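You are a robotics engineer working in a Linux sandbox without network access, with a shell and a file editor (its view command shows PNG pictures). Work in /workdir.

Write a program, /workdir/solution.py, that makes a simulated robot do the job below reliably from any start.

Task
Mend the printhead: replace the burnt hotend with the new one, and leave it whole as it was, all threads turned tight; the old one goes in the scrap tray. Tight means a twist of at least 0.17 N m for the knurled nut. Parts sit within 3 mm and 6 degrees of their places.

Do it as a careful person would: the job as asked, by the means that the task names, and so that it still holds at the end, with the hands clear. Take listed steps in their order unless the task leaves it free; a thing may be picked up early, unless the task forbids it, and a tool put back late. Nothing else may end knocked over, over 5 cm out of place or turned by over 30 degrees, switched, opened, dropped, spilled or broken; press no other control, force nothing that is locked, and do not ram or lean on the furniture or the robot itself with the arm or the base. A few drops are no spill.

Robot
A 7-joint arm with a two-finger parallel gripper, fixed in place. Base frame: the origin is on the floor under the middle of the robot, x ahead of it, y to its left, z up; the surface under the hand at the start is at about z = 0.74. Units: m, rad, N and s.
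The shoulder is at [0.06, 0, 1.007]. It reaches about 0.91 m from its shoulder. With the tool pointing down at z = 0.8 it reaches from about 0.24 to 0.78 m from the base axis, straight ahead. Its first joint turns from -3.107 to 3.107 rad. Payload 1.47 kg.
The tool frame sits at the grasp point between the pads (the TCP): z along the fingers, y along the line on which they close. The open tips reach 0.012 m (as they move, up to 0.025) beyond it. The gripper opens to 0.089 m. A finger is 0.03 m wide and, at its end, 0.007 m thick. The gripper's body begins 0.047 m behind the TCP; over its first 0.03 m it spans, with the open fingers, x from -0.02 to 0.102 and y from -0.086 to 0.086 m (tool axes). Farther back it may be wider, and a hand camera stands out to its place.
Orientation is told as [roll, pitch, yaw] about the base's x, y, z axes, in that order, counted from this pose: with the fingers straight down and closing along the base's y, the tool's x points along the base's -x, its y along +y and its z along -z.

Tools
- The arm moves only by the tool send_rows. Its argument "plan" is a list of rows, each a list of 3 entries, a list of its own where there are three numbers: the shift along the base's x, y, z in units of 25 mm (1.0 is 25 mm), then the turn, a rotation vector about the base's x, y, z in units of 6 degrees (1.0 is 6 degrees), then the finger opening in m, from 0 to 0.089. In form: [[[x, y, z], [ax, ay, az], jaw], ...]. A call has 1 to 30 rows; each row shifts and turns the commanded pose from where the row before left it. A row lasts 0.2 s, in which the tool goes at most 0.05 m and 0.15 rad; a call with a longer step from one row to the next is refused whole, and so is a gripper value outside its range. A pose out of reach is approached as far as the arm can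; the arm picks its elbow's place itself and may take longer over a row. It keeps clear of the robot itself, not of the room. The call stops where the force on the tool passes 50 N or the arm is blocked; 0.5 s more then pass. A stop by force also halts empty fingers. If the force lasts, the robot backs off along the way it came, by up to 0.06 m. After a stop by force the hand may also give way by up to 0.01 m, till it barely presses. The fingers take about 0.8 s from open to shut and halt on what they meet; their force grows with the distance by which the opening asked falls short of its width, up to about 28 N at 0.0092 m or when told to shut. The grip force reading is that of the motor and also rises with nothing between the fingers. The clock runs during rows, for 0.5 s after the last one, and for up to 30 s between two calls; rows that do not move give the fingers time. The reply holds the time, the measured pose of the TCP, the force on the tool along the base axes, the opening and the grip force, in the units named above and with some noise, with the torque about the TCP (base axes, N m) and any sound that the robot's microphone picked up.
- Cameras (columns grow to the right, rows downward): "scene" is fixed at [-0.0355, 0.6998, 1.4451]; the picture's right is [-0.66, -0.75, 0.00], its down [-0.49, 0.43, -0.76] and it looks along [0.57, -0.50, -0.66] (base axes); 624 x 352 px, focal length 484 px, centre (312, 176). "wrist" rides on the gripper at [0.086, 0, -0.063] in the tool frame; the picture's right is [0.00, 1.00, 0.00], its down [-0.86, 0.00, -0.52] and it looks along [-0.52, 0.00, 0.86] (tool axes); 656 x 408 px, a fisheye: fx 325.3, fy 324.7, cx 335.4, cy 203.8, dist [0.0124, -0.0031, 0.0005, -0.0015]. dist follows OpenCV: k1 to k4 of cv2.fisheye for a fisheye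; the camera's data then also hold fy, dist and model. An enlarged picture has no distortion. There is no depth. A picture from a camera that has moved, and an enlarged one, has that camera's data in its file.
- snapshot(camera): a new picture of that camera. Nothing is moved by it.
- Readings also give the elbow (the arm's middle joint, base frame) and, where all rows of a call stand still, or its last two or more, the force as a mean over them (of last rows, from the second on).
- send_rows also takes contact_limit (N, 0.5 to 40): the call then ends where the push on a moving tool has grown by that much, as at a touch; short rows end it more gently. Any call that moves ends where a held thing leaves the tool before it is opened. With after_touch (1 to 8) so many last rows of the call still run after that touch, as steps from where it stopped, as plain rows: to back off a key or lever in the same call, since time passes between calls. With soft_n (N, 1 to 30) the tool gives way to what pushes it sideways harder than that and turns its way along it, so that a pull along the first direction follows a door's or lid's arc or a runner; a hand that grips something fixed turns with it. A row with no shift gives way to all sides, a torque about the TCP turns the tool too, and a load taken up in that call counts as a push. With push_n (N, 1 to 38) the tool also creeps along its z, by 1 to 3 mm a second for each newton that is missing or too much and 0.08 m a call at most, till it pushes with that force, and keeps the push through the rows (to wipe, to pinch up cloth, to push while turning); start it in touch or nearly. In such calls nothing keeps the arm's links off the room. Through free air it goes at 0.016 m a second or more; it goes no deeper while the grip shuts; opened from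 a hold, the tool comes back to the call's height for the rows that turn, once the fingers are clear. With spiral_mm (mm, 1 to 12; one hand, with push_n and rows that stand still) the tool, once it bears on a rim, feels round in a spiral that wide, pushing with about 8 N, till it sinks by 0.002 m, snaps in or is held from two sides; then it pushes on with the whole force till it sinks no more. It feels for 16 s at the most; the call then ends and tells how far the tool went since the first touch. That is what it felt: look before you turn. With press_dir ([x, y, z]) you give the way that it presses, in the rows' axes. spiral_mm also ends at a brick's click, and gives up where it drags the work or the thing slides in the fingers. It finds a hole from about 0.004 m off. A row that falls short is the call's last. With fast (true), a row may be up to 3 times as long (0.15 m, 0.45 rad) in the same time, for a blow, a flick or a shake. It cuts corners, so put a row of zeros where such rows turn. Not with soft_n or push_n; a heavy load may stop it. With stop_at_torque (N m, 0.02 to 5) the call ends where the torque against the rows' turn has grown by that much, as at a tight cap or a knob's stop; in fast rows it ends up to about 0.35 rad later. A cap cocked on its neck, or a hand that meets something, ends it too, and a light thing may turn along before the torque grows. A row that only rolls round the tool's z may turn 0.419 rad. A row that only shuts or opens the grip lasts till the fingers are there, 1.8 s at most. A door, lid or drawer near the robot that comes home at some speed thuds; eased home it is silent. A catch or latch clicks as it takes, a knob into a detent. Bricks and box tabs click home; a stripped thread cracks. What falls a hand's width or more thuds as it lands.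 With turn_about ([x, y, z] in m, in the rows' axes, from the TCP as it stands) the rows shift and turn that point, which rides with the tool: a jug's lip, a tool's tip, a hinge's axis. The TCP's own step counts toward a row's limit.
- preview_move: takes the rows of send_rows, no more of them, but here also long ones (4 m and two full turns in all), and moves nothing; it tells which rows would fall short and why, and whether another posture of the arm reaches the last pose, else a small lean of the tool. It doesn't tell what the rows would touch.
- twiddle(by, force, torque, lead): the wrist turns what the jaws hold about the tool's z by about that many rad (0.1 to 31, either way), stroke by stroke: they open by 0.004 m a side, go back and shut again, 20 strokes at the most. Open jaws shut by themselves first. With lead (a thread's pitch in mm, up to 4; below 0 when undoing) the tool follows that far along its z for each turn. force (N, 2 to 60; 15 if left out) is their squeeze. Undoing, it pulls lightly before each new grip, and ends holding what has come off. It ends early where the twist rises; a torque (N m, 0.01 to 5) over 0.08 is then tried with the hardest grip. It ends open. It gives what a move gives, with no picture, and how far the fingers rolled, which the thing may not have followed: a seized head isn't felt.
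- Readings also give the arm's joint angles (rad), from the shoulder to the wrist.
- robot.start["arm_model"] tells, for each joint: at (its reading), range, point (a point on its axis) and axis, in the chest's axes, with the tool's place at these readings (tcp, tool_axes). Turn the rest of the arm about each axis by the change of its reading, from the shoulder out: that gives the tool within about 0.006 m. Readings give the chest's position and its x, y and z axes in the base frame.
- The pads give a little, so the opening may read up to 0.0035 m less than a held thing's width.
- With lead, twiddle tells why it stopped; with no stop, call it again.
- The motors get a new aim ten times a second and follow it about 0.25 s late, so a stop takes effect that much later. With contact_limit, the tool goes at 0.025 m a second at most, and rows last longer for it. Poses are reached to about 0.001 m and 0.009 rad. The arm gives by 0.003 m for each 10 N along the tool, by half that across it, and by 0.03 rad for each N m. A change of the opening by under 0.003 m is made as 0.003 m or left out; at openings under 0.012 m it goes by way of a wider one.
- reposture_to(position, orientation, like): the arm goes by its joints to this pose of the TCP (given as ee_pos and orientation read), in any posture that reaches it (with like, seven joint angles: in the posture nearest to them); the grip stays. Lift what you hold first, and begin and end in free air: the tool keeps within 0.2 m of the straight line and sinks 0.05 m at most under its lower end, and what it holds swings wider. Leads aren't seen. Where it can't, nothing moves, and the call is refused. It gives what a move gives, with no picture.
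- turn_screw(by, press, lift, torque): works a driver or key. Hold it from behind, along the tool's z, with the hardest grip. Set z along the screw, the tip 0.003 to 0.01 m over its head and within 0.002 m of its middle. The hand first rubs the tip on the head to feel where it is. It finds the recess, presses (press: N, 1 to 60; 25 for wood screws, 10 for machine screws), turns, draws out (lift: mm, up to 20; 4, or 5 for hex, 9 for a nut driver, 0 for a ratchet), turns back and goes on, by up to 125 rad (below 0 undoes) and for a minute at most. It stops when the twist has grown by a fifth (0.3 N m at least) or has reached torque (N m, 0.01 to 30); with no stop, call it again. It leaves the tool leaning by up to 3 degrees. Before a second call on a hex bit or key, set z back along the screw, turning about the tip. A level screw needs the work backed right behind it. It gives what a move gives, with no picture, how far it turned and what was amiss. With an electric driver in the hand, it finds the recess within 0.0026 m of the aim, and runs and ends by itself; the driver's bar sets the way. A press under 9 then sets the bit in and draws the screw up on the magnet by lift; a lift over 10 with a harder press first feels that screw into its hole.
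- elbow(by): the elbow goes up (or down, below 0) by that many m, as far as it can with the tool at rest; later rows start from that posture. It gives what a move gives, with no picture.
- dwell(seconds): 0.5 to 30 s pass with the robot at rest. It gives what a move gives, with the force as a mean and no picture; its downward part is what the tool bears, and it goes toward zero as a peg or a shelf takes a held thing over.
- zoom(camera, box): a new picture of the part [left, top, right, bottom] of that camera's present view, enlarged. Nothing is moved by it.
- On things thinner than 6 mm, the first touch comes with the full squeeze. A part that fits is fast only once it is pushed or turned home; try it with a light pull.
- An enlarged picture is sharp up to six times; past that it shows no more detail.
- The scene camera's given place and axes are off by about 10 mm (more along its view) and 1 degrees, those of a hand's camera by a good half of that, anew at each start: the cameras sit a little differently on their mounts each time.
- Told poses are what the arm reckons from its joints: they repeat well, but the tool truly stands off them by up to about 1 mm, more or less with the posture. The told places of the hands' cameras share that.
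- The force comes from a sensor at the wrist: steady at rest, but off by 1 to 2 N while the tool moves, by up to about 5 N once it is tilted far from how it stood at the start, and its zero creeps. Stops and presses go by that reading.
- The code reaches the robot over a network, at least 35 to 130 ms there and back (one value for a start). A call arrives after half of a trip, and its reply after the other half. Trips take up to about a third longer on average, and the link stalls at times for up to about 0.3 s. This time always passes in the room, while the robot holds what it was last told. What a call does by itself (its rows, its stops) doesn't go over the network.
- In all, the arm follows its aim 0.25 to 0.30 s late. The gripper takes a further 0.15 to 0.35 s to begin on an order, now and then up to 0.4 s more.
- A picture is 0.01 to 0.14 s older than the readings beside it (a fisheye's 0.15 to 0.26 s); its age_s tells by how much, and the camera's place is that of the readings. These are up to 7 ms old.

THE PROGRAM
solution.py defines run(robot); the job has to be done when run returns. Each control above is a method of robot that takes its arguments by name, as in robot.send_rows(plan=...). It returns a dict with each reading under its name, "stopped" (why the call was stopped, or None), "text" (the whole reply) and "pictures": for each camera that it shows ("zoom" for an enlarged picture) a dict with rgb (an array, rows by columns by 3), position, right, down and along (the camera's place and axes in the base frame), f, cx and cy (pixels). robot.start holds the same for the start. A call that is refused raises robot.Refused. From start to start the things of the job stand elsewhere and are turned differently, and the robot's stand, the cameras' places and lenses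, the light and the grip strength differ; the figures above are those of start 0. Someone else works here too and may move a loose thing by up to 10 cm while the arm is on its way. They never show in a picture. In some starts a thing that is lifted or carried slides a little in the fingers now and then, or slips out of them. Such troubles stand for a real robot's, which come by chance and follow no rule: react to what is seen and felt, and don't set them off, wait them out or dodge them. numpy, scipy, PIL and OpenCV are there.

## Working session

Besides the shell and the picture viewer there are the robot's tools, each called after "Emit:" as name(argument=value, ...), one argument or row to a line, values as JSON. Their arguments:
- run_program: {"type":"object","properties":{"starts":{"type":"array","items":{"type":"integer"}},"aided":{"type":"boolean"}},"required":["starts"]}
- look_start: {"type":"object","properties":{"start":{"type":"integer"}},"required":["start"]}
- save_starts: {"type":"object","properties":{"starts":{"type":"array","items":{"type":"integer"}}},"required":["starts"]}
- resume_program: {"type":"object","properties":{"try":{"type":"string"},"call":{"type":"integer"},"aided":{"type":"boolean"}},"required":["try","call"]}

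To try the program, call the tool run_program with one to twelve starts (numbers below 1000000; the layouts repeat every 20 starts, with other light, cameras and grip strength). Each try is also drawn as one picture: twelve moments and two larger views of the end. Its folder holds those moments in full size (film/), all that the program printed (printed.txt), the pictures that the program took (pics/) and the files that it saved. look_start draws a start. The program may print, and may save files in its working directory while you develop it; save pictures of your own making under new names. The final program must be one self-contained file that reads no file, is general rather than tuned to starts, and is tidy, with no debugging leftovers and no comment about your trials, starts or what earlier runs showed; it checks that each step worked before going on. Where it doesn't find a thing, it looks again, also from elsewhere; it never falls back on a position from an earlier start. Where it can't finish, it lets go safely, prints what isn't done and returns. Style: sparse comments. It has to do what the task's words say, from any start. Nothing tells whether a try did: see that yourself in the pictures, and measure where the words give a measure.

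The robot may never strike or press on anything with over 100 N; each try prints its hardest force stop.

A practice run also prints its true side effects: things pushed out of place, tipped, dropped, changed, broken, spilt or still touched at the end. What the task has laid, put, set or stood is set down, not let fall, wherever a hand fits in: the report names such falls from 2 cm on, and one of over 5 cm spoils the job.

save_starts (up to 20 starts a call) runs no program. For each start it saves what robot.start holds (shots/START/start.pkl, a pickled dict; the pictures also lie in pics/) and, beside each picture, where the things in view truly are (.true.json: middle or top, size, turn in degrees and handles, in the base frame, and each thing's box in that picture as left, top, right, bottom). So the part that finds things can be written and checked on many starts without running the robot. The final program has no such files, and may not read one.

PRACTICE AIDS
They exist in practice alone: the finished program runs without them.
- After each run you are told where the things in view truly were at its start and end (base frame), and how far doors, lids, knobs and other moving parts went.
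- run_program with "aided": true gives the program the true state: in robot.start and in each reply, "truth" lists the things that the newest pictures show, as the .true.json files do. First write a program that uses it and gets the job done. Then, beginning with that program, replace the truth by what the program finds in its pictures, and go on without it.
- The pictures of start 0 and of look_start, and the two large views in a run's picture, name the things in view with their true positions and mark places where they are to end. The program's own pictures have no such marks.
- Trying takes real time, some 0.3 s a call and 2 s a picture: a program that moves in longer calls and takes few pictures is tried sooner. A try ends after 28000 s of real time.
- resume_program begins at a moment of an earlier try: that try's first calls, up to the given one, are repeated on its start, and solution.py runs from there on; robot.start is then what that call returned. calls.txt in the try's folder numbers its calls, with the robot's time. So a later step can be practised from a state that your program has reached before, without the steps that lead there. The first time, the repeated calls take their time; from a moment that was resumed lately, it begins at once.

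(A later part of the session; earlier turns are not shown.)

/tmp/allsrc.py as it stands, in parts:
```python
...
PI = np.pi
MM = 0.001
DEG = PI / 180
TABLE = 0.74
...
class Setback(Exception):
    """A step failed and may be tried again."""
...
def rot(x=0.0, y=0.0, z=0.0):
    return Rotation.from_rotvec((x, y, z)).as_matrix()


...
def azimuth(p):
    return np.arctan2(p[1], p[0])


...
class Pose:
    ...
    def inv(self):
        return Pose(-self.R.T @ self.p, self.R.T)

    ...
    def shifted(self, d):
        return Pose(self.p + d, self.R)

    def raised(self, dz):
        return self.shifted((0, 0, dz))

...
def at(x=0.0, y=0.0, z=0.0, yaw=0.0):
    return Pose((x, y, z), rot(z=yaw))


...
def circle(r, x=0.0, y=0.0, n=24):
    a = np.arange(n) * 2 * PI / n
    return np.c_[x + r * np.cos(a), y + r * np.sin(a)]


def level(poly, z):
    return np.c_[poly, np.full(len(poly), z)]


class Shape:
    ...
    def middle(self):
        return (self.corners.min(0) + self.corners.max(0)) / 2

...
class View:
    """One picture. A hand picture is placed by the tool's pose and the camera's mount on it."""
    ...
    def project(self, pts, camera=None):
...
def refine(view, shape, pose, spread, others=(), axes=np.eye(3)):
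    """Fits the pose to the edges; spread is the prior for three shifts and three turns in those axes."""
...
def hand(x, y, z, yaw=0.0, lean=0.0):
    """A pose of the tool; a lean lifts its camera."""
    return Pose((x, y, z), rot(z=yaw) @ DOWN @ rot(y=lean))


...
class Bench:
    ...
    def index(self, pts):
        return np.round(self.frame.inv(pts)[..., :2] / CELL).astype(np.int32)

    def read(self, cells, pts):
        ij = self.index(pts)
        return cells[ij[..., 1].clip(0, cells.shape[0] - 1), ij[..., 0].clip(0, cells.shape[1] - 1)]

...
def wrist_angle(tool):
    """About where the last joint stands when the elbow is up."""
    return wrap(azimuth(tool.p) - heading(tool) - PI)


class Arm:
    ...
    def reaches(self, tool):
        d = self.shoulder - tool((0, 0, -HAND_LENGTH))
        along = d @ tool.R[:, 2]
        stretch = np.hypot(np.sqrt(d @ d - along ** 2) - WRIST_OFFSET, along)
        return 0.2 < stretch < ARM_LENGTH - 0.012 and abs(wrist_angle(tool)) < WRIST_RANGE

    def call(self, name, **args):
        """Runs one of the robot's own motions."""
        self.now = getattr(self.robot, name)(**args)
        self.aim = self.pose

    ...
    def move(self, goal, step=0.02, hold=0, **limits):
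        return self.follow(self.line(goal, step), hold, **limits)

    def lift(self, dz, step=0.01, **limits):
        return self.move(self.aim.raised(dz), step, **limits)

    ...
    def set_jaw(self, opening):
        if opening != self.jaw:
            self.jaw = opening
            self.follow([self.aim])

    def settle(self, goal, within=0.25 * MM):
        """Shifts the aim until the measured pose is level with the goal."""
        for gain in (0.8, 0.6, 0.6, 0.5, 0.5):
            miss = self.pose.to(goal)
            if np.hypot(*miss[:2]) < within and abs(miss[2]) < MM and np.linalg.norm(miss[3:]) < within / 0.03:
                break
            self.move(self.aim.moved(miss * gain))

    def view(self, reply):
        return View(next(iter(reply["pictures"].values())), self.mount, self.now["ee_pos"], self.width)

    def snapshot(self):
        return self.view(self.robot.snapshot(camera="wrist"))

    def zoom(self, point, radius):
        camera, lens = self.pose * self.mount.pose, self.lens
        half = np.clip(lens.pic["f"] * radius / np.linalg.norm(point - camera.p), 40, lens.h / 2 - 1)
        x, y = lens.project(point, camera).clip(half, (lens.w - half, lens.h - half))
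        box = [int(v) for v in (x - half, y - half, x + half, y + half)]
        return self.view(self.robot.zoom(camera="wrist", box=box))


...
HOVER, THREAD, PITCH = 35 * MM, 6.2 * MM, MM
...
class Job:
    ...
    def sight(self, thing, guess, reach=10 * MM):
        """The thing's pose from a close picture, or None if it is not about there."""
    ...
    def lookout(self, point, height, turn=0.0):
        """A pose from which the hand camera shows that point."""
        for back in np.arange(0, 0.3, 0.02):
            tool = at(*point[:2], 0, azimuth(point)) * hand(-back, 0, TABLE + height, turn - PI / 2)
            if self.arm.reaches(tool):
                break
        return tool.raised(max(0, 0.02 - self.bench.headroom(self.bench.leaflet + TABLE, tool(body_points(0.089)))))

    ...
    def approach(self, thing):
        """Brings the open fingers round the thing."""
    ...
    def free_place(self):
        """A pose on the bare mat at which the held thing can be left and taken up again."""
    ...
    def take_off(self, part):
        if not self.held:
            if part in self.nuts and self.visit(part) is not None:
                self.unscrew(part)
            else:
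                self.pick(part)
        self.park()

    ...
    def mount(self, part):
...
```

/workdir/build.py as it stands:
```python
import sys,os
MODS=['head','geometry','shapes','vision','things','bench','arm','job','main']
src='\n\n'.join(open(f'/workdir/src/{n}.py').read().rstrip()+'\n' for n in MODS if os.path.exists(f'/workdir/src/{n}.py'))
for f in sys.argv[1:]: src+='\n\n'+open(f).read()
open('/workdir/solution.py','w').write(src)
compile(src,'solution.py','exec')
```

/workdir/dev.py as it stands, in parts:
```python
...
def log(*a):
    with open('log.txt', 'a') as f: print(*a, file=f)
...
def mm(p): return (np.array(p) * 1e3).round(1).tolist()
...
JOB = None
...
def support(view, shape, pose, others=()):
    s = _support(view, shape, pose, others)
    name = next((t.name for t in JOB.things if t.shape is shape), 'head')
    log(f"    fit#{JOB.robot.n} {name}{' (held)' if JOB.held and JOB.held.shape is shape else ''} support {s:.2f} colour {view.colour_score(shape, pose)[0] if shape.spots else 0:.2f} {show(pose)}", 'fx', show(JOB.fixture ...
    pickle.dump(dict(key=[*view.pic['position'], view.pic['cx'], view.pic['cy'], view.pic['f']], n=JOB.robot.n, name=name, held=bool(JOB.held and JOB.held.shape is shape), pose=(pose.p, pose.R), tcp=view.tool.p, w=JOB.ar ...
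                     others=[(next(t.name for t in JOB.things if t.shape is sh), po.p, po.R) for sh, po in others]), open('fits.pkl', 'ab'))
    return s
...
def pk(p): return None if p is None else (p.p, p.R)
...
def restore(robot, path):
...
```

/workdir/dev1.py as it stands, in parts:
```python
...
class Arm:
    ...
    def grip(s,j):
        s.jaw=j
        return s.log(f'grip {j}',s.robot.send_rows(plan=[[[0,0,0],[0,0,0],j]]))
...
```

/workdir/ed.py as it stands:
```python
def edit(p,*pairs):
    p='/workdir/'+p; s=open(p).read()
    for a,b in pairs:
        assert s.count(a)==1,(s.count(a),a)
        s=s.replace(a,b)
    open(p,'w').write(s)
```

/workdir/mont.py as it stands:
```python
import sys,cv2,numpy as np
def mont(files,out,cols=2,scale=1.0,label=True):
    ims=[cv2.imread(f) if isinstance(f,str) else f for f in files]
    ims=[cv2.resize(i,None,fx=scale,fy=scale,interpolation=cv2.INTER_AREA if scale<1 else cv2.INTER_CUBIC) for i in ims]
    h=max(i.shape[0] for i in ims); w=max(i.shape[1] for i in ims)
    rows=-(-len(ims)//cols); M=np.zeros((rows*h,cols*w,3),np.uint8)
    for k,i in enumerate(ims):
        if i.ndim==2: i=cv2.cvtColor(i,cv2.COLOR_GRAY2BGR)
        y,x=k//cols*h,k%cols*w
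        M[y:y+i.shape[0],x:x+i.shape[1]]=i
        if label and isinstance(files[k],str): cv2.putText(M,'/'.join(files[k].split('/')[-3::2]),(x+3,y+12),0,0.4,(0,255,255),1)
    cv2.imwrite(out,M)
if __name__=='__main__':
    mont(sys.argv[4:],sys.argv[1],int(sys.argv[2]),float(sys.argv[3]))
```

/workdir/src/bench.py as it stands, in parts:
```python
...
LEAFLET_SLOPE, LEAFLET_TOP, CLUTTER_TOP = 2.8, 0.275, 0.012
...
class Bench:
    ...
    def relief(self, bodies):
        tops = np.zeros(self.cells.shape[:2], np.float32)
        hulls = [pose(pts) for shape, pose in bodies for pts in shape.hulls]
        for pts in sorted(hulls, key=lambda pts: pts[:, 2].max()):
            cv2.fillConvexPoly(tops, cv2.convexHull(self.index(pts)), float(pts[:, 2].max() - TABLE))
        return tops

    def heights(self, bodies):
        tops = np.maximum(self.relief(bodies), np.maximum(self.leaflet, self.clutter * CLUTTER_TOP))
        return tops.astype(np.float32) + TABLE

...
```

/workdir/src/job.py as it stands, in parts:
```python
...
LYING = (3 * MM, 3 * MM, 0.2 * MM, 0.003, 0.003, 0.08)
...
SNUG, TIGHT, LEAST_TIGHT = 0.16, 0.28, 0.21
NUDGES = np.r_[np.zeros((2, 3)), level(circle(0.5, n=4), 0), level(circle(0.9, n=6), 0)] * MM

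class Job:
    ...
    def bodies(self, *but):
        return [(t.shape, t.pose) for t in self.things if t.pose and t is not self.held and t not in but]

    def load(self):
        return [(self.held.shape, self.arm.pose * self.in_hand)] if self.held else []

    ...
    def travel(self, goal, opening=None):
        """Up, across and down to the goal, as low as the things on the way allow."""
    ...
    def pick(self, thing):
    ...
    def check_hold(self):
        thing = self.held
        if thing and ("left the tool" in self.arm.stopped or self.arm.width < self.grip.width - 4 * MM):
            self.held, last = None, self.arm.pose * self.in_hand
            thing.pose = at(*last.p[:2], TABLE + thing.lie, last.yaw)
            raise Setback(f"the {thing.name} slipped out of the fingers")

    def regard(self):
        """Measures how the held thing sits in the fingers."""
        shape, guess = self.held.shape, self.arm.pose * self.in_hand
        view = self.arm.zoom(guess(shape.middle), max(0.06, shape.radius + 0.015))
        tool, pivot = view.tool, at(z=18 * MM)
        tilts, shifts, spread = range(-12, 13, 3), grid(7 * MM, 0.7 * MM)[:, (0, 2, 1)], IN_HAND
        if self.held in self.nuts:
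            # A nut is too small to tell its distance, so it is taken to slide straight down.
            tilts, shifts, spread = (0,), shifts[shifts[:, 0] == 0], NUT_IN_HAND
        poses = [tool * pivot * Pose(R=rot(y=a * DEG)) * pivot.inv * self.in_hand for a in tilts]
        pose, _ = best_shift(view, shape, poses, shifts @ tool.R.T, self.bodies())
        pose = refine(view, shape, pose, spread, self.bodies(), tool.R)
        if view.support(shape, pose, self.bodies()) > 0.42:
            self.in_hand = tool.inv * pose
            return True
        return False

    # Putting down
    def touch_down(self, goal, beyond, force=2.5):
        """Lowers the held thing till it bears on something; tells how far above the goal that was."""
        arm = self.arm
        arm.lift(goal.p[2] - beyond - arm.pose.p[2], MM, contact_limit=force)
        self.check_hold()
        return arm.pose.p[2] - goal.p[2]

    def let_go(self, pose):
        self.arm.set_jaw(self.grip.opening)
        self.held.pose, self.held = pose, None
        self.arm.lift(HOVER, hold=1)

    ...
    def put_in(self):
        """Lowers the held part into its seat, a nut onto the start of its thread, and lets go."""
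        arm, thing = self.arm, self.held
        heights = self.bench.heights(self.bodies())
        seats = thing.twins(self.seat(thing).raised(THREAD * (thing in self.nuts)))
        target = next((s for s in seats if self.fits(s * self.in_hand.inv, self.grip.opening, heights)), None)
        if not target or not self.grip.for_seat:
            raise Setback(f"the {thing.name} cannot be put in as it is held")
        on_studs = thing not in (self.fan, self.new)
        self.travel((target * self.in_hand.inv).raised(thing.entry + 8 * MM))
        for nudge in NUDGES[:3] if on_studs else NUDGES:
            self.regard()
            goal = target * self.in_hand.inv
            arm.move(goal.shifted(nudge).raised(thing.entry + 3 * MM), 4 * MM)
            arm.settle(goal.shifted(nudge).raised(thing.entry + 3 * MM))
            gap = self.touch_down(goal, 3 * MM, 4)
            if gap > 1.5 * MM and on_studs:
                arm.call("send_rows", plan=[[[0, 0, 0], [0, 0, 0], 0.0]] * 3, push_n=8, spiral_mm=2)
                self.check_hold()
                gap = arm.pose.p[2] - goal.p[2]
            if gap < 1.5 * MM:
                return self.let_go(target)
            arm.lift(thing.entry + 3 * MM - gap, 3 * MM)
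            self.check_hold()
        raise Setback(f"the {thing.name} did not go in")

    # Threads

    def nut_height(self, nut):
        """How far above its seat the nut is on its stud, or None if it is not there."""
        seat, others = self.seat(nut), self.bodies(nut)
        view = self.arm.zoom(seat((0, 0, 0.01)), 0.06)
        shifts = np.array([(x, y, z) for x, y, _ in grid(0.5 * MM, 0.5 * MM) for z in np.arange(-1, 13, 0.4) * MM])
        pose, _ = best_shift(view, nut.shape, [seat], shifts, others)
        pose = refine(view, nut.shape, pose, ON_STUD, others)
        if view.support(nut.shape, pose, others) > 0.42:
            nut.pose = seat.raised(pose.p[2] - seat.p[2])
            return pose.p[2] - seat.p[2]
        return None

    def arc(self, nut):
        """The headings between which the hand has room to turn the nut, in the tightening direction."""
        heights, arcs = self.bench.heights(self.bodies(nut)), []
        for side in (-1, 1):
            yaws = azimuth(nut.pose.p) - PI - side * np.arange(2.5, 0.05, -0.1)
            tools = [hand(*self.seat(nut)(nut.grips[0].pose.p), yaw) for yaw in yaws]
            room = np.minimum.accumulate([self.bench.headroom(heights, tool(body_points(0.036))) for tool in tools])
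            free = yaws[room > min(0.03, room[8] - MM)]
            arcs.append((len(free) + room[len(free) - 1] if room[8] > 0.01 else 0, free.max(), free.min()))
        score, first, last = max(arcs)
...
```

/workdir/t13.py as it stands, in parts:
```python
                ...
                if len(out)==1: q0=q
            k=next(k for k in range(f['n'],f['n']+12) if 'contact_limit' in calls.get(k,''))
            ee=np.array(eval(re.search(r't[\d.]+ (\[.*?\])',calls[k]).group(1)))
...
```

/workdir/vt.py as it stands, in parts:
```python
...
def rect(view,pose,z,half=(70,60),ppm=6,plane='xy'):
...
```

View /tmp/m.png

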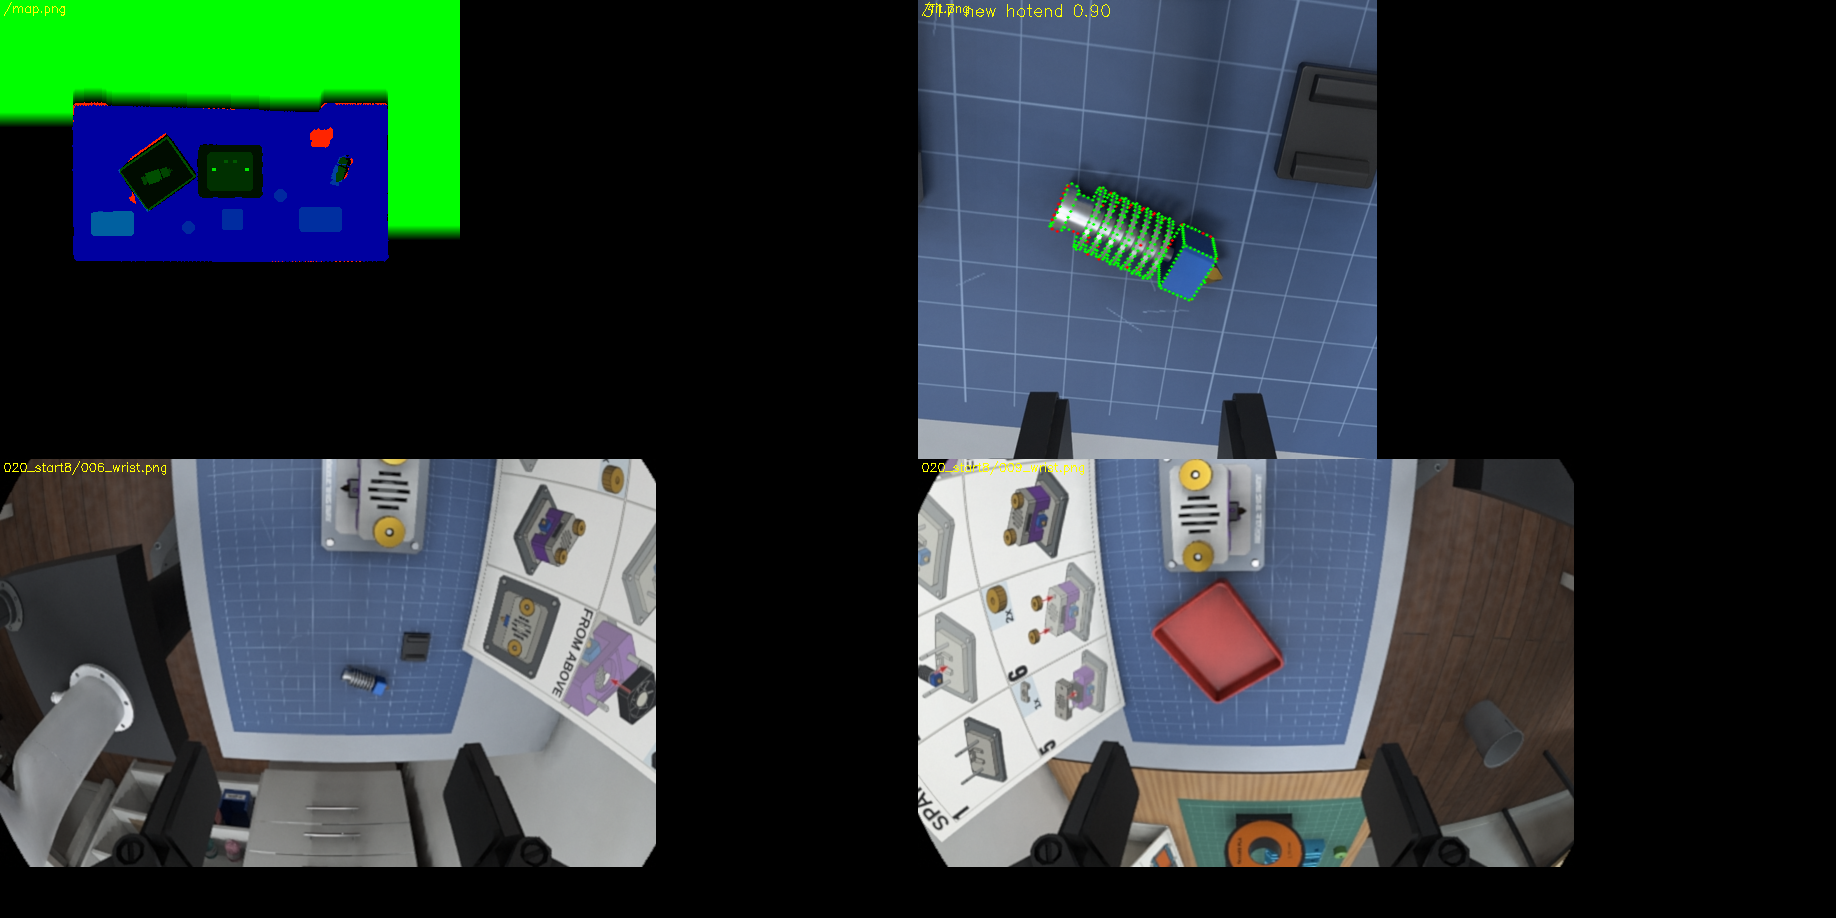

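```bash
cd /workdir && python3 - <<'E'
from ed import edit
edit('src/bench.py',
('''        tops = np.maximum(self.relief(bodies), np.maximum(self.leaflet, self.clutter * CLUTTER_TOP))
''','''        clutter = ndimage.binary_opening(self.clutter, np.ones((6, 6)))
        tops = np.maximum(self.relief(bodies), np.maximum(self.leaflet, clutter * CLUTTER_TOP))
'''))
edit('src/job.py',
('''        if view.support(shape, pose, self.bodies()) > 0.42:
            self.in_hand = tool.inv * pose
            return True
        return False
''','''        if view.support(shape, pose, self.bodies()) > 0.42:
            self.in_hand = tool.inv * pose
        return view
'''),
('''        on_studs = thing not in (self.fan, self.new)
        self.travel((target * self.in_hand.inv).raised(thing.entry + 8 * MM))
        for nudge in NUDGES[:3] if on_studs else NUDGES:
            self.regard()
            goal = target * self.in_hand.inv
            arm.move(goal.shifted(nudge).raised(thing.entry + 3 * MM), 4 * MM)
            arm.settle(goal.shifted(nudge).raised(thing.entry + 3 * MM))
            gap = self.touch_down(goal, 3 * MM, 4)
            if gap > 1.5 * MM and on_studs:
                arm.call("send_rows", plan=[[[0, 0, 0], [0, 0, 0], 0.0]] * 3, push_n=8, spiral_mm=2)
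                self.check_hold()
                gap = arm.pose.p[2] - goal.p[2]
            if gap < 1.5 * MM:
                return self.let_go(target)
            arm.lift(thing.entry + 3 * MM - gap, 3 * MM)
            self.check_hold()
        raise Setback(f"the {thing.name} did not go in")
''','''        self.travel((target * self.in_hand.inv).raised(thing.entry + 8 * MM))
        for attempt in range(6):
            seat = self.as_seen(self.regard(), self.clamp if thing is self.fan else self.fixture) * target
            gap = (self.tuck_in if thing is self.fan else self.lower_in)(seat, attempt)
            if gap < 1.5 * MM:
                return self.let_go(target)
            arm.lift(thing.entry + 4 * MM - gap, 3 * MM)
            self.check_hold()
        raise Setback(f"the {thing.name} did not go in")

    def as_seen(self, view, base):
        """The small shift and turn by which this picture shows the base off its known pose."""
        others = self.bodies(base) + self.load()
        pose = refine(view, base.shape, base.pose, LYING, others)
        if view.support(base.shape, pose, others) < 0.7:
            return Pose()
        return at(*pose.p[:2], base.pose.p[2], pose.yaw) * base.pose.inv

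    def lower_in(self, seat, attempt):
        """Straight down; tells how far above the seat the part came to rest."""
        arm, thing = self.arm, self.held
        goal = seat * self.in_hand.inv
        above = goal.shifted(seat.R @ NUDGES[attempt]).raised(thing.entry + 3 * MM)
        arm.move(above, 4 * MM)
        arm.settle(above)
        if self.touch_down(goal, 3 * MM, 4) > 1.5 * MM and thing is not self.new:
            arm.call("send_rows", plan=[[[0, 0, 0], [0, 0, 0], 0.0]] * 3, push_n=8, spiral_mm=2)
            self.check_hold()
        return arm.pose.p[2] - goal.p[2]

    def tuck_in(self, seat, attempt):
        """One corner first, against the two walls there, then level; tells the gap that is left."""
        arm, tool = self.arm, self.in_hand.inv
        corner = (seat * at(yaw=PI / 4 + attempt * PI / 2)).R[:, 0]
        tilted = Pose(seat.p, rot(*np.cross((0, 0, 5 * DEG), corner)) @ seat.R)
        start, goal = tilted.shifted(-2.2 * MM * corner) * tool, seat * tool
        arm.move(start.raised(self.held.entry + 4 * MM), 4 * MM)
        self.touch_down(start, MM)
        arm.move(arm.aim.shifted(4.4 * MM * corner), MM)
        arm.move(goal.shifted(2 * MM * corner).raised(MM), 0.7 * MM, contact_limit=12)
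        arm.move(goal.raised(arm.aim.p[2] - goal.p[2]), MM)
        return self.touch_down(goal, 3 * MM, 4)
'''),
('''NUDGES = np.r_[np.zeros((2, 3)), level(circle(0.5, n=4), 0), level(circle(0.9, n=6), 0)] * MM''',
'''NUDGES = np.array([(0, 0, 0), (0, 0, 0), (0, 1, 0), (0, -1, 0), (1, 0, 0), (-1, 0, 0)]) * MM'''))
E
cat > e4.py <<'E'
def run(robot):
    job=restore(robot,'/workdir/runs/020_start2/state_9.pkl'); arm=job.arm
    rng=np.random.default_rng(0); fan=job.fan
    job.pick(fan); target=job.seat(fan)
    job.travel((target*job.in_hand.inv).raised(12*MM))
    for k in range(16):
        seat=job.as_seen(job.regard(),job.clamp)*target
        e=np.r_[rng.uniform(-1,1,2)*(k>=6),rng.uniform(-1,1)*(k>=6)]
        log('trial',k)
        gap=job.tuck_in(seat*at(e[0]*MM,e[1]*MM,0,e[2]*DEG),k)
        print(k,e.round(1),round(gap/MM,1),mm(job.in_hand.p))
        arm.lift(8*MM-gap,3*MM); job.check_hold()
E
grep "== saved 9" runs/020_start2/log.txt; python3 build.py dev.py e4.py
```

```text
== saved 9 call 407
```

Emit:
resume_program(
  try="020_start2",
  call=407,
)

```text
start 2: the program ran to its end; ended at 756 s after 143 calls; force stops 0; side effects: ph fan is still touched; picture: runs/021_start2/film.png
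truly, at the start (base frame, m): new hotend middle [0.365, 0.189, 0.751], turned -139.0 degrees; purple clamp middle [0.465, 0.22, 0.774], turned -90.0 degrees; black fan middle [0.465, 0.22, 0.793], turned -90.0 degrees; grey fan cover middle [0.465, 0.22, 0.798], turned -90.0 degrees; knurled nut middle [0.465, 0.253, 0.813], turned -90.0 degrees; knurled nut middle [0.465, 0.187, 0.813], turned -90.0 degrees; burnt hotend middle [0.458, 0.22, 0.769], turned -90.0 degrees; scrap tray top [0.412, 0.419, 0.744], turned -115.0 degrees; scrap tray middle [0.412, 0.419, 0.753], turned -115.0 degrees
truly, at the end (base frame, m): new hotend middle [0.458, 0.219, 0.769], turned -90.0 degrees; purple clamp middle [0.465, 0.22, 0.774], turned -91.0 degrees; black fan middle [0.465, 0.221, 0.802], turned -91.0 degrees; grey fan cover middle [0.389, 0.096, 0.748], turned -90.0 degrees; knurled nut middle [0.492, 0.32, 0.747], turned -123.0 degrees; burnt hotend middle [0.415, 0.419, 0.755], turned -40.0 degrees; scrap tray top [0.412, 0.419, 0.744], turned -115.0 degrees; leaflet middle [0.69, 0.23, 0.873], turned -87.0 degrees; scrap tray middle [0.412, 0.419, 0.753], turned -115.0 degrees
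0 [ 0. -0. -0.] -1.6 [-1.0, 0.0, 32.9]
1 [-0.  0.  0.] -1.4 [-0.8, 0.0, 32.7]
2 [0. 0. 0.] -1.4 [-0.9, 0.0, 32.7]
3 [ 0.  0. -0.] -1.4 [-0.9, 0.0, 32.7]
4 [ 0. -0.  0.] -1.5 [-0.9, 0.0, 32.7]
5 [-0.  0.  0.] -1.4 [-1.0, 0.0, 32.8]
6 [-0.4 -0.2 -0.9] -1.6 [-1.0, 0.0, 32.8]
7 [-0.8  0.3  0.3] 2.5 [-1.0, 0.0, 32.8]
8 [ 0.2 -0.2  1. ] -1.4 [-0.9, 0.0, 32.7]
9 [1.  0.4 0.3] -1.5 [-1.0, 0.0, 32.8]
10 [ 0.4 -0.2 -0.7] -1.5 [-0.9, 0.0, 32.8]
11 [ 0.4  0.1 -0.4] -1.5 [-1.0, 0.1, 32.8]
12 [-0.   0.8  0.9] -1.4 [-1.0, 0.1, 32.8]
13 [-0.3  0.1 -0.4] -1.4 [-0.8, 0.1, 32.6]
14 [ 0.2 -0.3 -0.2] -1.4 [-1.0, 0.0, 32.8]
15 [ 0.8 -0.5  0.2] -1.5 [-1.1, 0.0, 32.9]
```

```bash
cd /workdir
awk '/trial 5/,/trial 8/' runs/021_start2/log.txt | grep -v fit# | cut -c1-150 | sed -e "s/'contact_limit'/cl/"; ls runs/021_start2/film; python3 mont.py /tmp/m.png 2 1.0 $(ls runs/020_start7/film/* | sed -n '3p;9p') ; python3 -c "
import cv2; print(cv2.imread('/tmp/m.png').shape)"
```

```text
trial 5
  464  {'n': 1, 'd': [0.8, 0.6, -0.2]} t636.8 [0.466,0.2209,0.8267] [-0.065,-0.059,-1.567] [0.4,-0.4,0.7] 0.0399 27.8 -0.01 j3,7 -0.047 -1.056 
  465  {cl: 2.5, 'n': 10, 'd': [0.0, 0.0, -9.1]} t639.0 [0.4656,0.2207,0.8212] [-0.065,-0.059,-1.567] [0.5,-0.1,1.2] 0.0399 27.8 -0.01 j3
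  466  {'n': 5, 'd': [3.0, 3.2, 0.0]} t640.6 [0.4678,0.2222,0.8204] [-0.068,-0.064,-1.567] [-0.6,-3.8,1.1] 0.0399 27.6 0.01 j3,7 -0.045 -1.052 
  467  {cl: 12, 'n': 5, 'd': [-2.1, -2.0, -1.4]} t642.3 [0.466,0.2207,0.8185] [-0.002,-0.005,-1.562] [-0.1,-3.9,1.2] 0.0399 27.3 -0.06 j3
  468  {'n': 2, 'd': [-1.4, -1.4, 0.0]} t643.3 [0.4655,0.2207,0.8194] [0.0,-0.005,-1.56] [0.9,-2.7,0.6] 0.0399 27.7 -0.02 j3,7 -0.04 -1.086 
  469  {cl: 4, 'n': 4, 'd': [0.0, 0.0, -3.6]} t645.1 [0.4654,0.2205,0.8174] [0.0,-0.002,-1.56] [0.5,-0.9,1.3] 0.0399 27.3 -0.01 j3,7 -0.0
  470  {'n': 4, 'd': [0.0, 0.0, 9.4]} t646.5 [0.4647,0.221,0.8269] [0.0,-0.002,-1.56] [0.6,-0.1,0.7] 0.0399 27.9 0.0 j3,7 -0.037 -1.087 
trial 6
  472  {'n': 1, 'd': [-0.6, 1.1, -0.1]} t647.7 [0.4647,0.2214,0.8265] [0.068,-0.057,-1.578] [0.4,-0.4,0.8] 0.0399 27.9 0.0 j3,7 -0.056 -0.941 
  473  {cl: 2.5, 'n': 9, 'd': [0.0, 0.0, -8.9]} t649.8 [0.4647,0.2218,0.8207] [0.068,-0.057,-1.576] [0.6,0.0,1.5] 0.0399 27.8 -0.01 j3,7 
  474  {'n': 5, 'd': [-3.1, 3.1, 0.0]} t651.4 [0.4624,0.2223,0.8207] [0.068,-0.063,-1.58] [1.9,-4.1,1.4] 0.0399 27.5 -0.02 j3,7 -0.056 -0.927 
  475  {cl: 12, 'n': 5, 'd': [2.3, -2.4, -0.9]} t653.0 [0.4645,0.2206,0.8194] [-0.006,-0.003,-1.581] [2.7,-4.3,-0.8] 0.0399 27.5 0.07 j3,
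  476  {'n': 3, 'd': [1.4, -1.4, 0.0]} t654.2 [0.4652,0.2204,0.8198] [-0.007,0.0,-1.579] [0.1,-2.3,1.1] 0.0399 27.7 0.02 j3,7 -0.031 -1.075 
  477  {cl: 4, 'n': 4, 'd': [0.0, 0.0, -4.0]} t655.9 [0.4654,0.2202,0.8172] [-0.005,0.002,-1.58] [0.4,-1.0,1.7] 0.0399 27.6 0.0 j3,7 -0.0
  478  {'n': 4, 'd': [0.0, 0.0, 9.6]} t657.3 [0.4658,0.2207,0.8272] [-0.005,0.002,-1.58] [0.6,-0.1,0.9] 0.0399 27.8 0.0 j3,7 -0.03 -1.075 
trial 7
  480  {'n': 1, 'd': [-0.2, 0.7, -0.1]} t658.5 [0.4656,0.2219,0.8269] [0.063,0.063,-1.578] [0.8,0.1,0.8] 0.0399 28.0 0.0 j3,7 -0.023 -1.11 
  481  {cl: 2.5, 'n': 10, 'd': [0.0, 0.0, -9.2]} t660.9 [0.4656,0.2217,0.8213] [0.061,0.063,-1.578] [0.8,-0.2,1.6] 0.0399 27.7 0.01 j3,7 
  482  {'n': 5, 'd': [-3.1, -3.1, 0.0]} t662.5 [0.4625,0.2181,0.8212] [0.061,0.063,-1.578] [0.8,-0.1,0.9] 0.0399 28.0 0.01 j3,7 -0.023 -1.115 
  483  {cl: 12, 'n': 4, 'd': [1.7, 1.4, -1.5]} t663.9 [0.4641,0.2205,0.8211] [-0.002,0.005,-1.576] [0.4,-0.1,3.7] 0.0399 27.8 0.0 j3,7 -0
  484  {'n': 2, 'd': [1.4, 1.4, 0.0]} t664.9 [0.4652,0.2209,0.8211] [0.0,0.007,-1.576] [-0.3,-0.7,5.6] 0.0399 27.3 0.01 j3,7 -0.024 -1.08 
  485  {cl: 4, 'n': 6, 'd': [0.0, 0.0, -5.3]} t666.4 [0.4651,0.2209,0.8213] [-0.002,0.004,-1.577] [0.4,-0.4,2.2] 0.0399 27.6 0.0 j3,7 -0.
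  486  {'n': 2, 'd': [0.0, 0.0, 5.5]} t667.4 [0.4656,0.2213,0.8259] [-0.004,0.004,-1.577] [0.7,-0.1,0.9] 0.0399 28.3 0.0 j3,7 -0.024 -1.077 
trial 8
00_0s.png
01_41s.png
02_62s.png
03_95s.png
04_136s.png
05_191s.png
06_237s.png
07_327s.png
08_448s.png
09_586s.png
10_651s.png
11_756s.png
(400, 1280, 3)
```

View /tmp/m.png

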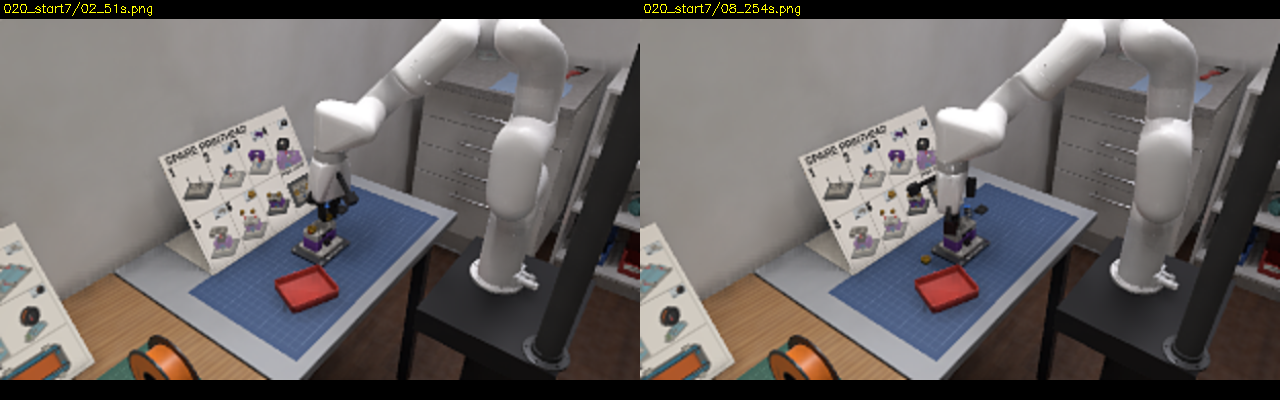

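```bash
cd /workdir && cat > e5.py <<'E'
def run(robot):
    job=restore(robot,'/workdir/runs/020_start2/state_9.pkl'); arm=job.arm
    pic=robot.snapshot(camera='scene')['pictures']['scene']; v=View(pic)
    r=np.array(pic['right']); yaw=azimuth(r)
    for k,(y,lean) in enumerate(((yaw,0),(yaw+PI/2,0),(yaw+PI,55))):
        tool=hand(0.42,0.3,0.92,y,lean*DEG)
        print(arm.reaches(tool), wrist_angle(tool))
        job.travel(tool,0.057)
        c=v.project(tool((0,0,-0.08)))
        z=robot.zoom(camera='scene',box=[int(c[0]-85),int(max(0,c[1]-85)),int(c[0]+85),int(max(0,c[1]-85))+170])['pictures']['zoom']
        zv=View(z); im=zv.rgb[...,::-1].copy()
        cv2.imwrite(f'raw{k}.png',im)
        pickle.dump((z,pk(arm.pose)),open(f'z{k}.pkl','wb'))
        print(arm.now['joint angles'], arm.now['elbow'])
E
python3 build.py dev.py e5.py
```

```text
(no output)
```

Emit:
resume_program(
  try="020_start2",
  call=407,
)

```text
start 2: the program ran to its end; ended at 571 s after 8 calls; force stops 0; side effects: none; picture: runs/022_start2/film.png
truly, at the start (base frame, m): new hotend middle [0.365, 0.189, 0.751], turned -139.0 degrees; purple clamp middle [0.465, 0.22, 0.774], turned -90.0 degrees; black fan middle [0.465, 0.22, 0.793], turned -90.0 degrees; grey fan cover middle [0.465, 0.22, 0.798], turned -90.0 degrees; knurled nut middle [0.465, 0.253, 0.813], turned -90.0 degrees; knurled nut middle [0.465, 0.187, 0.813], turned -90.0 degrees; burnt hotend middle [0.458, 0.22, 0.769], turned -90.0 degrees; scrap tray top [0.412, 0.419, 0.744], turned -115.0 degrees; scrap tray middle [0.412, 0.419, 0.753], turned -115.0 degrees
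truly, at the end (base frame, m): new hotend middle [0.458, 0.219, 0.769], turned -90.0 degrees; purple clamp middle [0.466, 0.22, 0.774], turned -90.0 degrees; black fan middle [0.356, 0.312, 0.747], turned -90.0 degrees; grey fan cover middle [0.389, 0.096, 0.748], turned -90.0 degrees; knurled nut middle [0.518, 0.121, 0.747], turned -119.0 degrees; knurled nut middle [0.492, 0.32, 0.747], turned -123.0 degrees; burnt hotend middle [0.415, 0.419, 0.755], turned -40.0 degrees; scrap tray top [0.412, 0.419, 0.744], turned -115.0 degrees; scrap tray middle [0.412, 0.419, 0.753], turned -115.0 degrees; leaflet middle [0.69, 0.23, 0.873], turned -87.0 degrees
True -0.008951167575958152
[0.744, 0.047, -0.049, 2.126, 0.0, 0.969, 0.066] [0.111, 0.043, 1.2971]
True -1.5797474943708547
[0.653, 0.047, 0.042, 2.128, -0.002, 0.963, -1.501] [0.1108, 0.042, 1.2969]
False 3.132641486013835
[0.599, 1.0, 0.164, 0.792, -0.037, 2.307, -3.021] [0.2819, 0.1618, 1.122]
```

```bash
cd /workdir && cat > t15.py <<'E'
from vt import *
ims=[]
for k in range(3):
    z,p=pickle.load(open(f'runs/022_start2/z{k}.pkl','rb')); v=View(z); T=Pose(*p)
    # rectified onto the tool's x-z (or y-z) plane
    F=T*Pose((0,0,-0.1),np.diag([1,-1,-1.]))
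    ims.append(rect(v,F,0,half=(120,140),ppm=2,plane='yz' if k==1 else 'xz')); 
    ims.append(cv2.resize(v.rgb[...,::-1],(480,480)))
mont(ims[::2]+ims[1::2],'/tmp/m.png',3)
E
python3 t15.py
```

```text
(no output)
```

View /tmp/m.png

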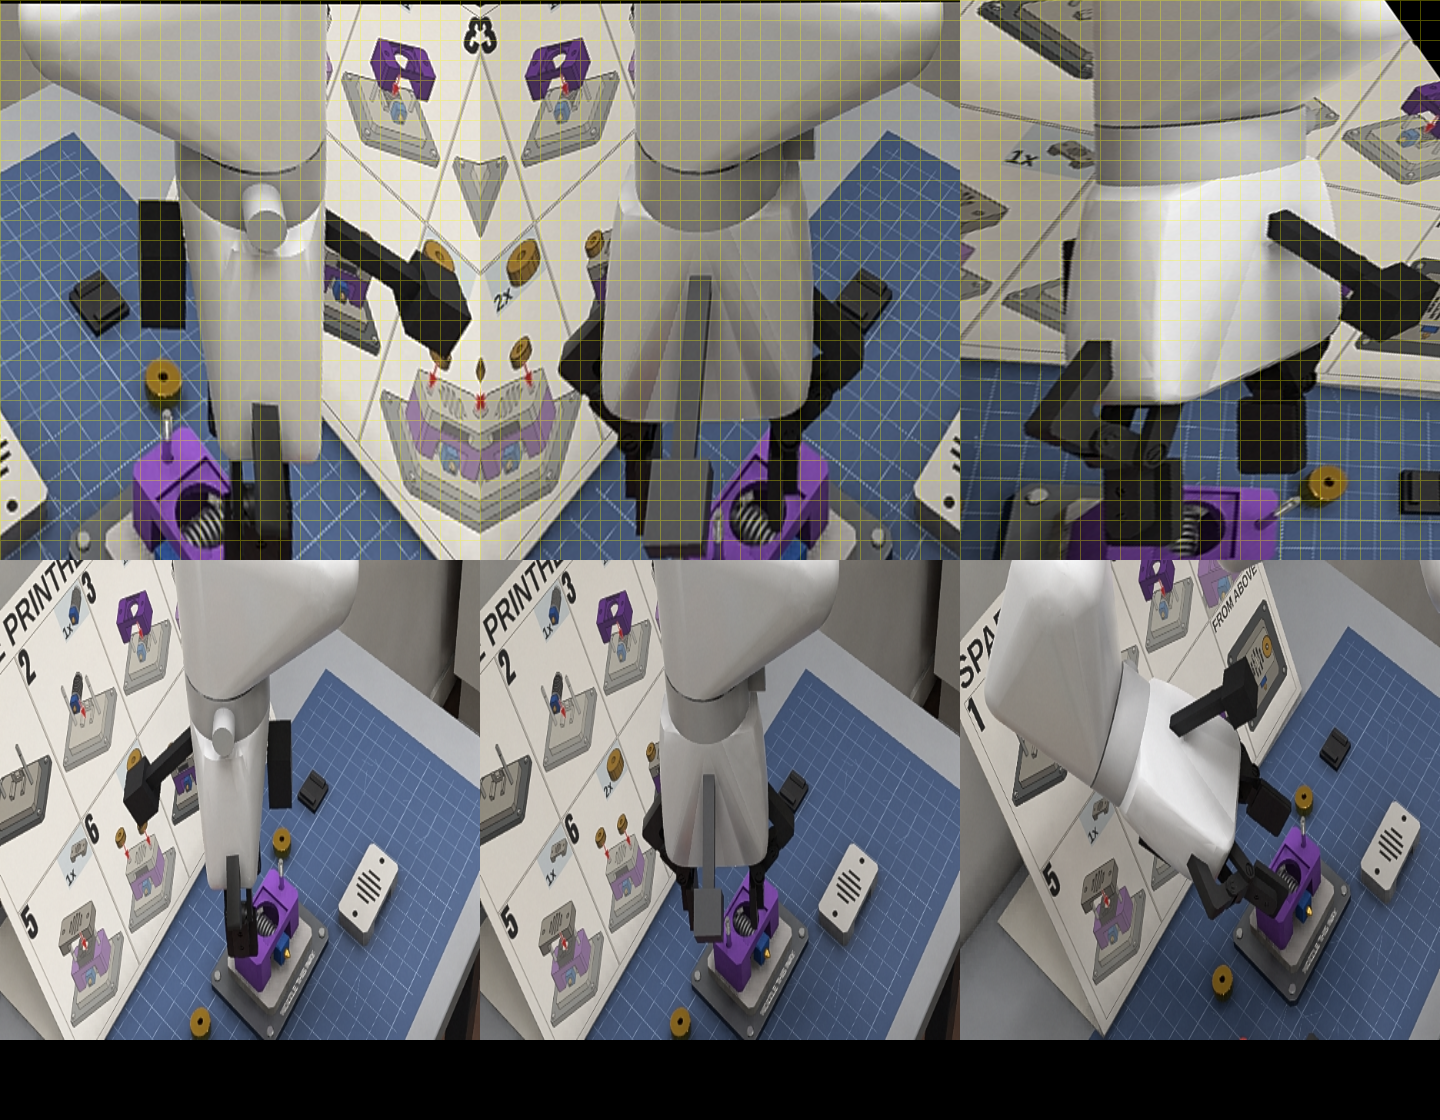

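```bash
cd /workdir
python3 - <<'E'
import json,glob
for f in glob.glob('/workdir/shots/0/pics/*wrist.true.json')+glob.glob('/workdir/shots/0/pics/*scene.true.json'):
    for t in json.load(open(f))['things'][:3]: print(t)
    break
E
cat > drop.py <<'E'
class Dropper:
    """dev only: lets go of the held thing after so many rows"""
    def __init__(s, robot): s.r = robot; s.start = robot.start; s.Refused = robot.Refused; s.rows = None; s.extra = 0
    def __getattr__(s, name): return getattr(s.r, name)
    def send_rows(s, plan, **kw):
        if s.rows is None or not JOB.held: return s.r.send_rows(plan=plan, **kw)
        if s.rows >= len(plan) + 2:
            s.rows -= len(plan) + 2; return s.r.send_rows(plan=plan, **kw)
        k, s.rows = s.rows, None
        plan = plan + [[[0, 0, 0], [0, 0, 0], 0.0]] * 6
        w = min(0.089, JOB.arm.width + 0.008)
        plan = [[a, b, w if i >= k else 0.0] for i, (a, b, _) in enumerate(plan[:k + 4])][:30]
        r = s.r.send_rows(plan=plan)
        r = s.r.send_rows(plan=[[[0, 0, 0], [0, 0, 0], 0.0]])
        log('DROP', JOB.held.name, 'row', k, mm(JOB.fixture.pose.inv((JOB.arm.pose * JOB.in_hand).p)))
        r['stopped'] = 'the held thing left the tool'; return r
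E
cat > e6.py <<'E'
SEED=int(open('/workdir/seed.txt').read().split()[0]); SRC=open('/workdir/seed.txt').read().split()[1]
def run(robot):
    D=Dropper(robot); job=restore(D,f'/workdir/runs/{SRC}/state_11.pkl'); arm=job.arm; rng=np.random.default_rng(SEED)
    names={'nut':'knurled nut','fan cover':'grey fan cover','fan':'black fan','clamp':'purple clamp','new hotend':'new hotend'}
    count=0
    def observe(t,last):
        job.travel(job.lookout(last,0.22),0.089); v=arm.snapshot()
        c=[x for x in job.robot.last_truth if x['name']==names[t.name] and 'centre' in x]
        if t in job.nuts:
            o=[n for n in job.nuts if n is not t][0]
            c=[x for x in c if np.linalg.norm(np.array(x['centre'])-o.pose(o.shape.middle))>0.008]
        return v,(c[0] if c else None)
    for t in (*job.nuts,job.cover,job.fan,job.clamp,job.new):
        res=[]
        for k in range(7):
            try:
                seated=np.linalg.norm((t.pose.p-job.seat(t).p)[:2])<0.005
                job.approach(t); arm.set_jaw(0)
                job.held,job.in_hand=t,job.grip.pose.inv
                goal=(job.free_place()*job.in_hand.inv).raised(0.03) if seated else (job.seat(t).raised(THREAD*(t in job.nuts))*job.in_hand.inv).raised(t.entry+8*MM)
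                if t in job.nuts and k%2==0:
                    job.travel(goal); goal=(job.free_place()*job.in_hand.inv).raised(0.03)
                D.rows=int(rng.integers(3,24)); n=D.rows
                arm.lift(6*MM,2*MM); job.check_hold(); job.travel(goal)
                for _ in range(12): arm.lift(0.0001); job.check_hold()
            except Setback as e:
                if 'slipped' not in str(e): res.append(str(e)); break
            last=t.pose.p; t.pose=None
            v,c=observe(t,last)
            if not c: res.append((n,'unseen')); break
            ctr=np.array(c['centre']); fx=job.fixture.pose.inv(ctr)
            job.travel(job.lookout(ctr,max(0.11,fx[2]+0.07)),0.089); z=arm.zoom(ctr,0.07)
            cands=[at(*ctr[:2],zz,c['yaw']*DEG+a) for zz in (TABLE+t.lie,job.seat(t).p[2]) for a in (0,)]
            ok=None
            for g in cands:
                if abs(g(t.shape.middle)[2]-ctr[2])<1.6*MM:
                    p=job.sight(t,g.shifted(g.p-g(t.shape.middle)*(1,1,0)-(0,0,g.p[2])),5*MM)
                    if p and z.support(t.shape,p,job.bodies())>{'nut':0.6,'fan':0.65}.get(t.name,0.84): ok=p
            res.append((n,np.round(fx*1e3).astype(int).tolist(),'ok' if ok else 'ODD'))
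            pickle.dump(dict(name=t.name,ok=bool(ok),last=last,truth=c,views=[(x.pic,x.tool.p,0.089) for x in (v,z)],mount=(pk(arm.mount.told),pk(arm.mount.pose),arm.mount.cast),poses=[pk(x.pose) for x in job.things],idx=job.things.index(t),src=SRC),open(f'drop_{count:02d}.pkl','wb')); count+=1
            if not ok:
                t.pose=at(*ctr[:2],max(TABLE,ctr[2]-t.shape.middle[2]),c['yaw']*DEG); break
            t.pose=ok
            if t in job.nuts and fx[2]>0.05: break
        else:
            try: job.take_off(t)
            except Setback as e: res.append(str(e))
        print(t.name,*res)
_note=None
E
sed -i 's/; print(.!!., JOB.robot.n, msg)//' dev.py; echo "0 020_start12" > seed.txt; grep "== saved 11" runs/020_start12/log.txt runs/020_start17/log.txt runs/019_start9/log.txt runs/020_start6/log.txt; python3 build.py dev.py drop.py e6.py
```

```text
{'name': 'new hotend', 'centre': [0.482, 0.379, 0.751], 'size': [0.022, 0.061, 0.022], 'yaw': 98.0, 'tilt': 0, 'foot_top_z': [0.74, 0.762], 'box': [542, 154, 562, 198]}
{'name': 'purple clamp', 'centre': [0.465, 0.27, 0.774], 'size': [0.084, 0.046, 0.032], 'yaw': -90.0, 'tilt': 0, 'foot_top_z': [0.758, 0.79], 'box': [451, 145, 530, 191]}
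{'name': 'black fan', 'centre': [0.465, 0.27, 0.793], 'size': [0.04, 0.04, 0.015], 'yaw': -90.0, 'tilt': 0, 'foot_top_z': [0.786, 0.801], 'box': [487, 158, 516, 195]}
runs/020_start12/log.txt:== saved 11 call 428
runs/020_start17/log.txt:== saved 11 call 449
runs/019_start9/log.txt:== saved 11 call 433
runs/020_start6/log.txt:== saved 11 call 483
```

```bash
cd /workdir && python3 - <<'E'
from ed import edit
edit('e6.py',("res.append((n,np.round(fx*1e3).astype(int).tolist(),'ok' if ok else 'ODD'))","res.append(f\"[{n} {','.join(map(str,np.round(fx*1e3).astype(int)))} t{c['tilt']}{'' if ok else ' ODD'}]\")"),
("if abs(g(t.shape.middle)[2]-ctr[2])<1.6*MM:","if abs(g(t.shape.middle)[2]-ctr[2])<1.6*MM and (c['tilt']<3 or t is job.new):"),
(">{'nut':0.6,'fan':0.65}.get(t.name,0.84)",">0.5"))
E
python3 build.py dev.py drop.py e6.py
```

```text
(no output)
```

Emit:
resume_program(
  try="020_start12",
  call=428,
  aided=true,
)

```text
start 12: the program crashed; ended at 792 s after 136 calls; force stops 0; side effects: none; picture: runs/023_start12/film.png
truly, at the start (base frame, m): new hotend middle [0.42, -0.341, 0.751], turned -25.0 degrees; purple clamp middle [0.414, -0.244, 0.774], turned -135.0 degrees; black fan middle [0.414, -0.244, 0.793], turned -135.0 degrees; grey fan cover middle [0.414, -0.244, 0.798], turned -135.0 degrees; knurled nut middle [0.437, -0.221, 0.813], turned -135.0 degrees; knurled nut middle [0.39, -0.267, 0.813], turned -135.0 degrees; burnt hotend middle [0.408, -0.239, 0.769], turned -135.0 degrees; scrap tray top [0.498, -0.034, 0.744], turned -158.0 degrees; scrap tray middle [0.498, -0.034, 0.753], turned -158.0 degrees
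truly, at the end (base frame, m): new hotend middle [0.409, -0.24, 0.769], turned -135.0 degrees; purple clamp middle [0.414, -0.244, 0.774], turned -135.0 degrees; black fan middle [0.414, -0.244, 0.793], turned -136.0 degrees; grey fan cover middle [0.472, -0.3, 0.753], turned -45.0 degrees; knurled nut middle [0.377, -0.151, 0.747], turned -46.0 degrees; knurled nut middle [0.582, -0.164, 0.747], turned 21.0 degrees; burnt hotend middle [0.5, -0.038, 0.755], turned -83.0 degrees; scrap tray top [0.498, -0.034, 0.744], turned -158.0 degrees; leaflet middle [0.536, -0.438, 0.873], turned -135.0 degrees; scrap tray middle [0.498, -0.034, 0.753], turned -158.0 degrees
nut [20 -101,-1,7 t0] [16 -175,63,7 t180 ODD]
nut [13 -97,-6,7 t0] [8 -98,-5,7 t0] [9 -40,-91,7 t180 ODD]
fan cover [3 -2,81,13 t6 ODD]
Traceback (most recent call last):
  File "solution.py", line 1539, in run
    v,c=observe(t,last)
        ~~~~~~~^^^^^^^^
  File "solution.py", line 1517, in observe
    job.travel(job.lookout(last,0.22),0.089); v=arm.snapshot()
    ~~~~~~~~~~^^^^^^^^^^^^^^^^^^^^^^^^^^^^^^
  File "solution.py", line 922, in travel
    raise Setback(f"the arm was stopped on its way: {arm.stopped or 'out of reach'}")
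<run_path>.Setback: the arm was stopped on its way: stopped in row 3: the held thing left the tool; the commanded pose is now the measured one
```

```bash
cd /workdir && python3 - <<'E'
from ed import edit
edit('drop.py',("        r = s.r.send_rows(plan=[[[0, 0, 0], [0, 0, 0], 0.0]])\n","        JOB.arm.jaw = w\n"))
E
echo "1 020_start12" > seed.txt; python3 build.py dev.py drop.py e6.py
```

```text
(no output)
```

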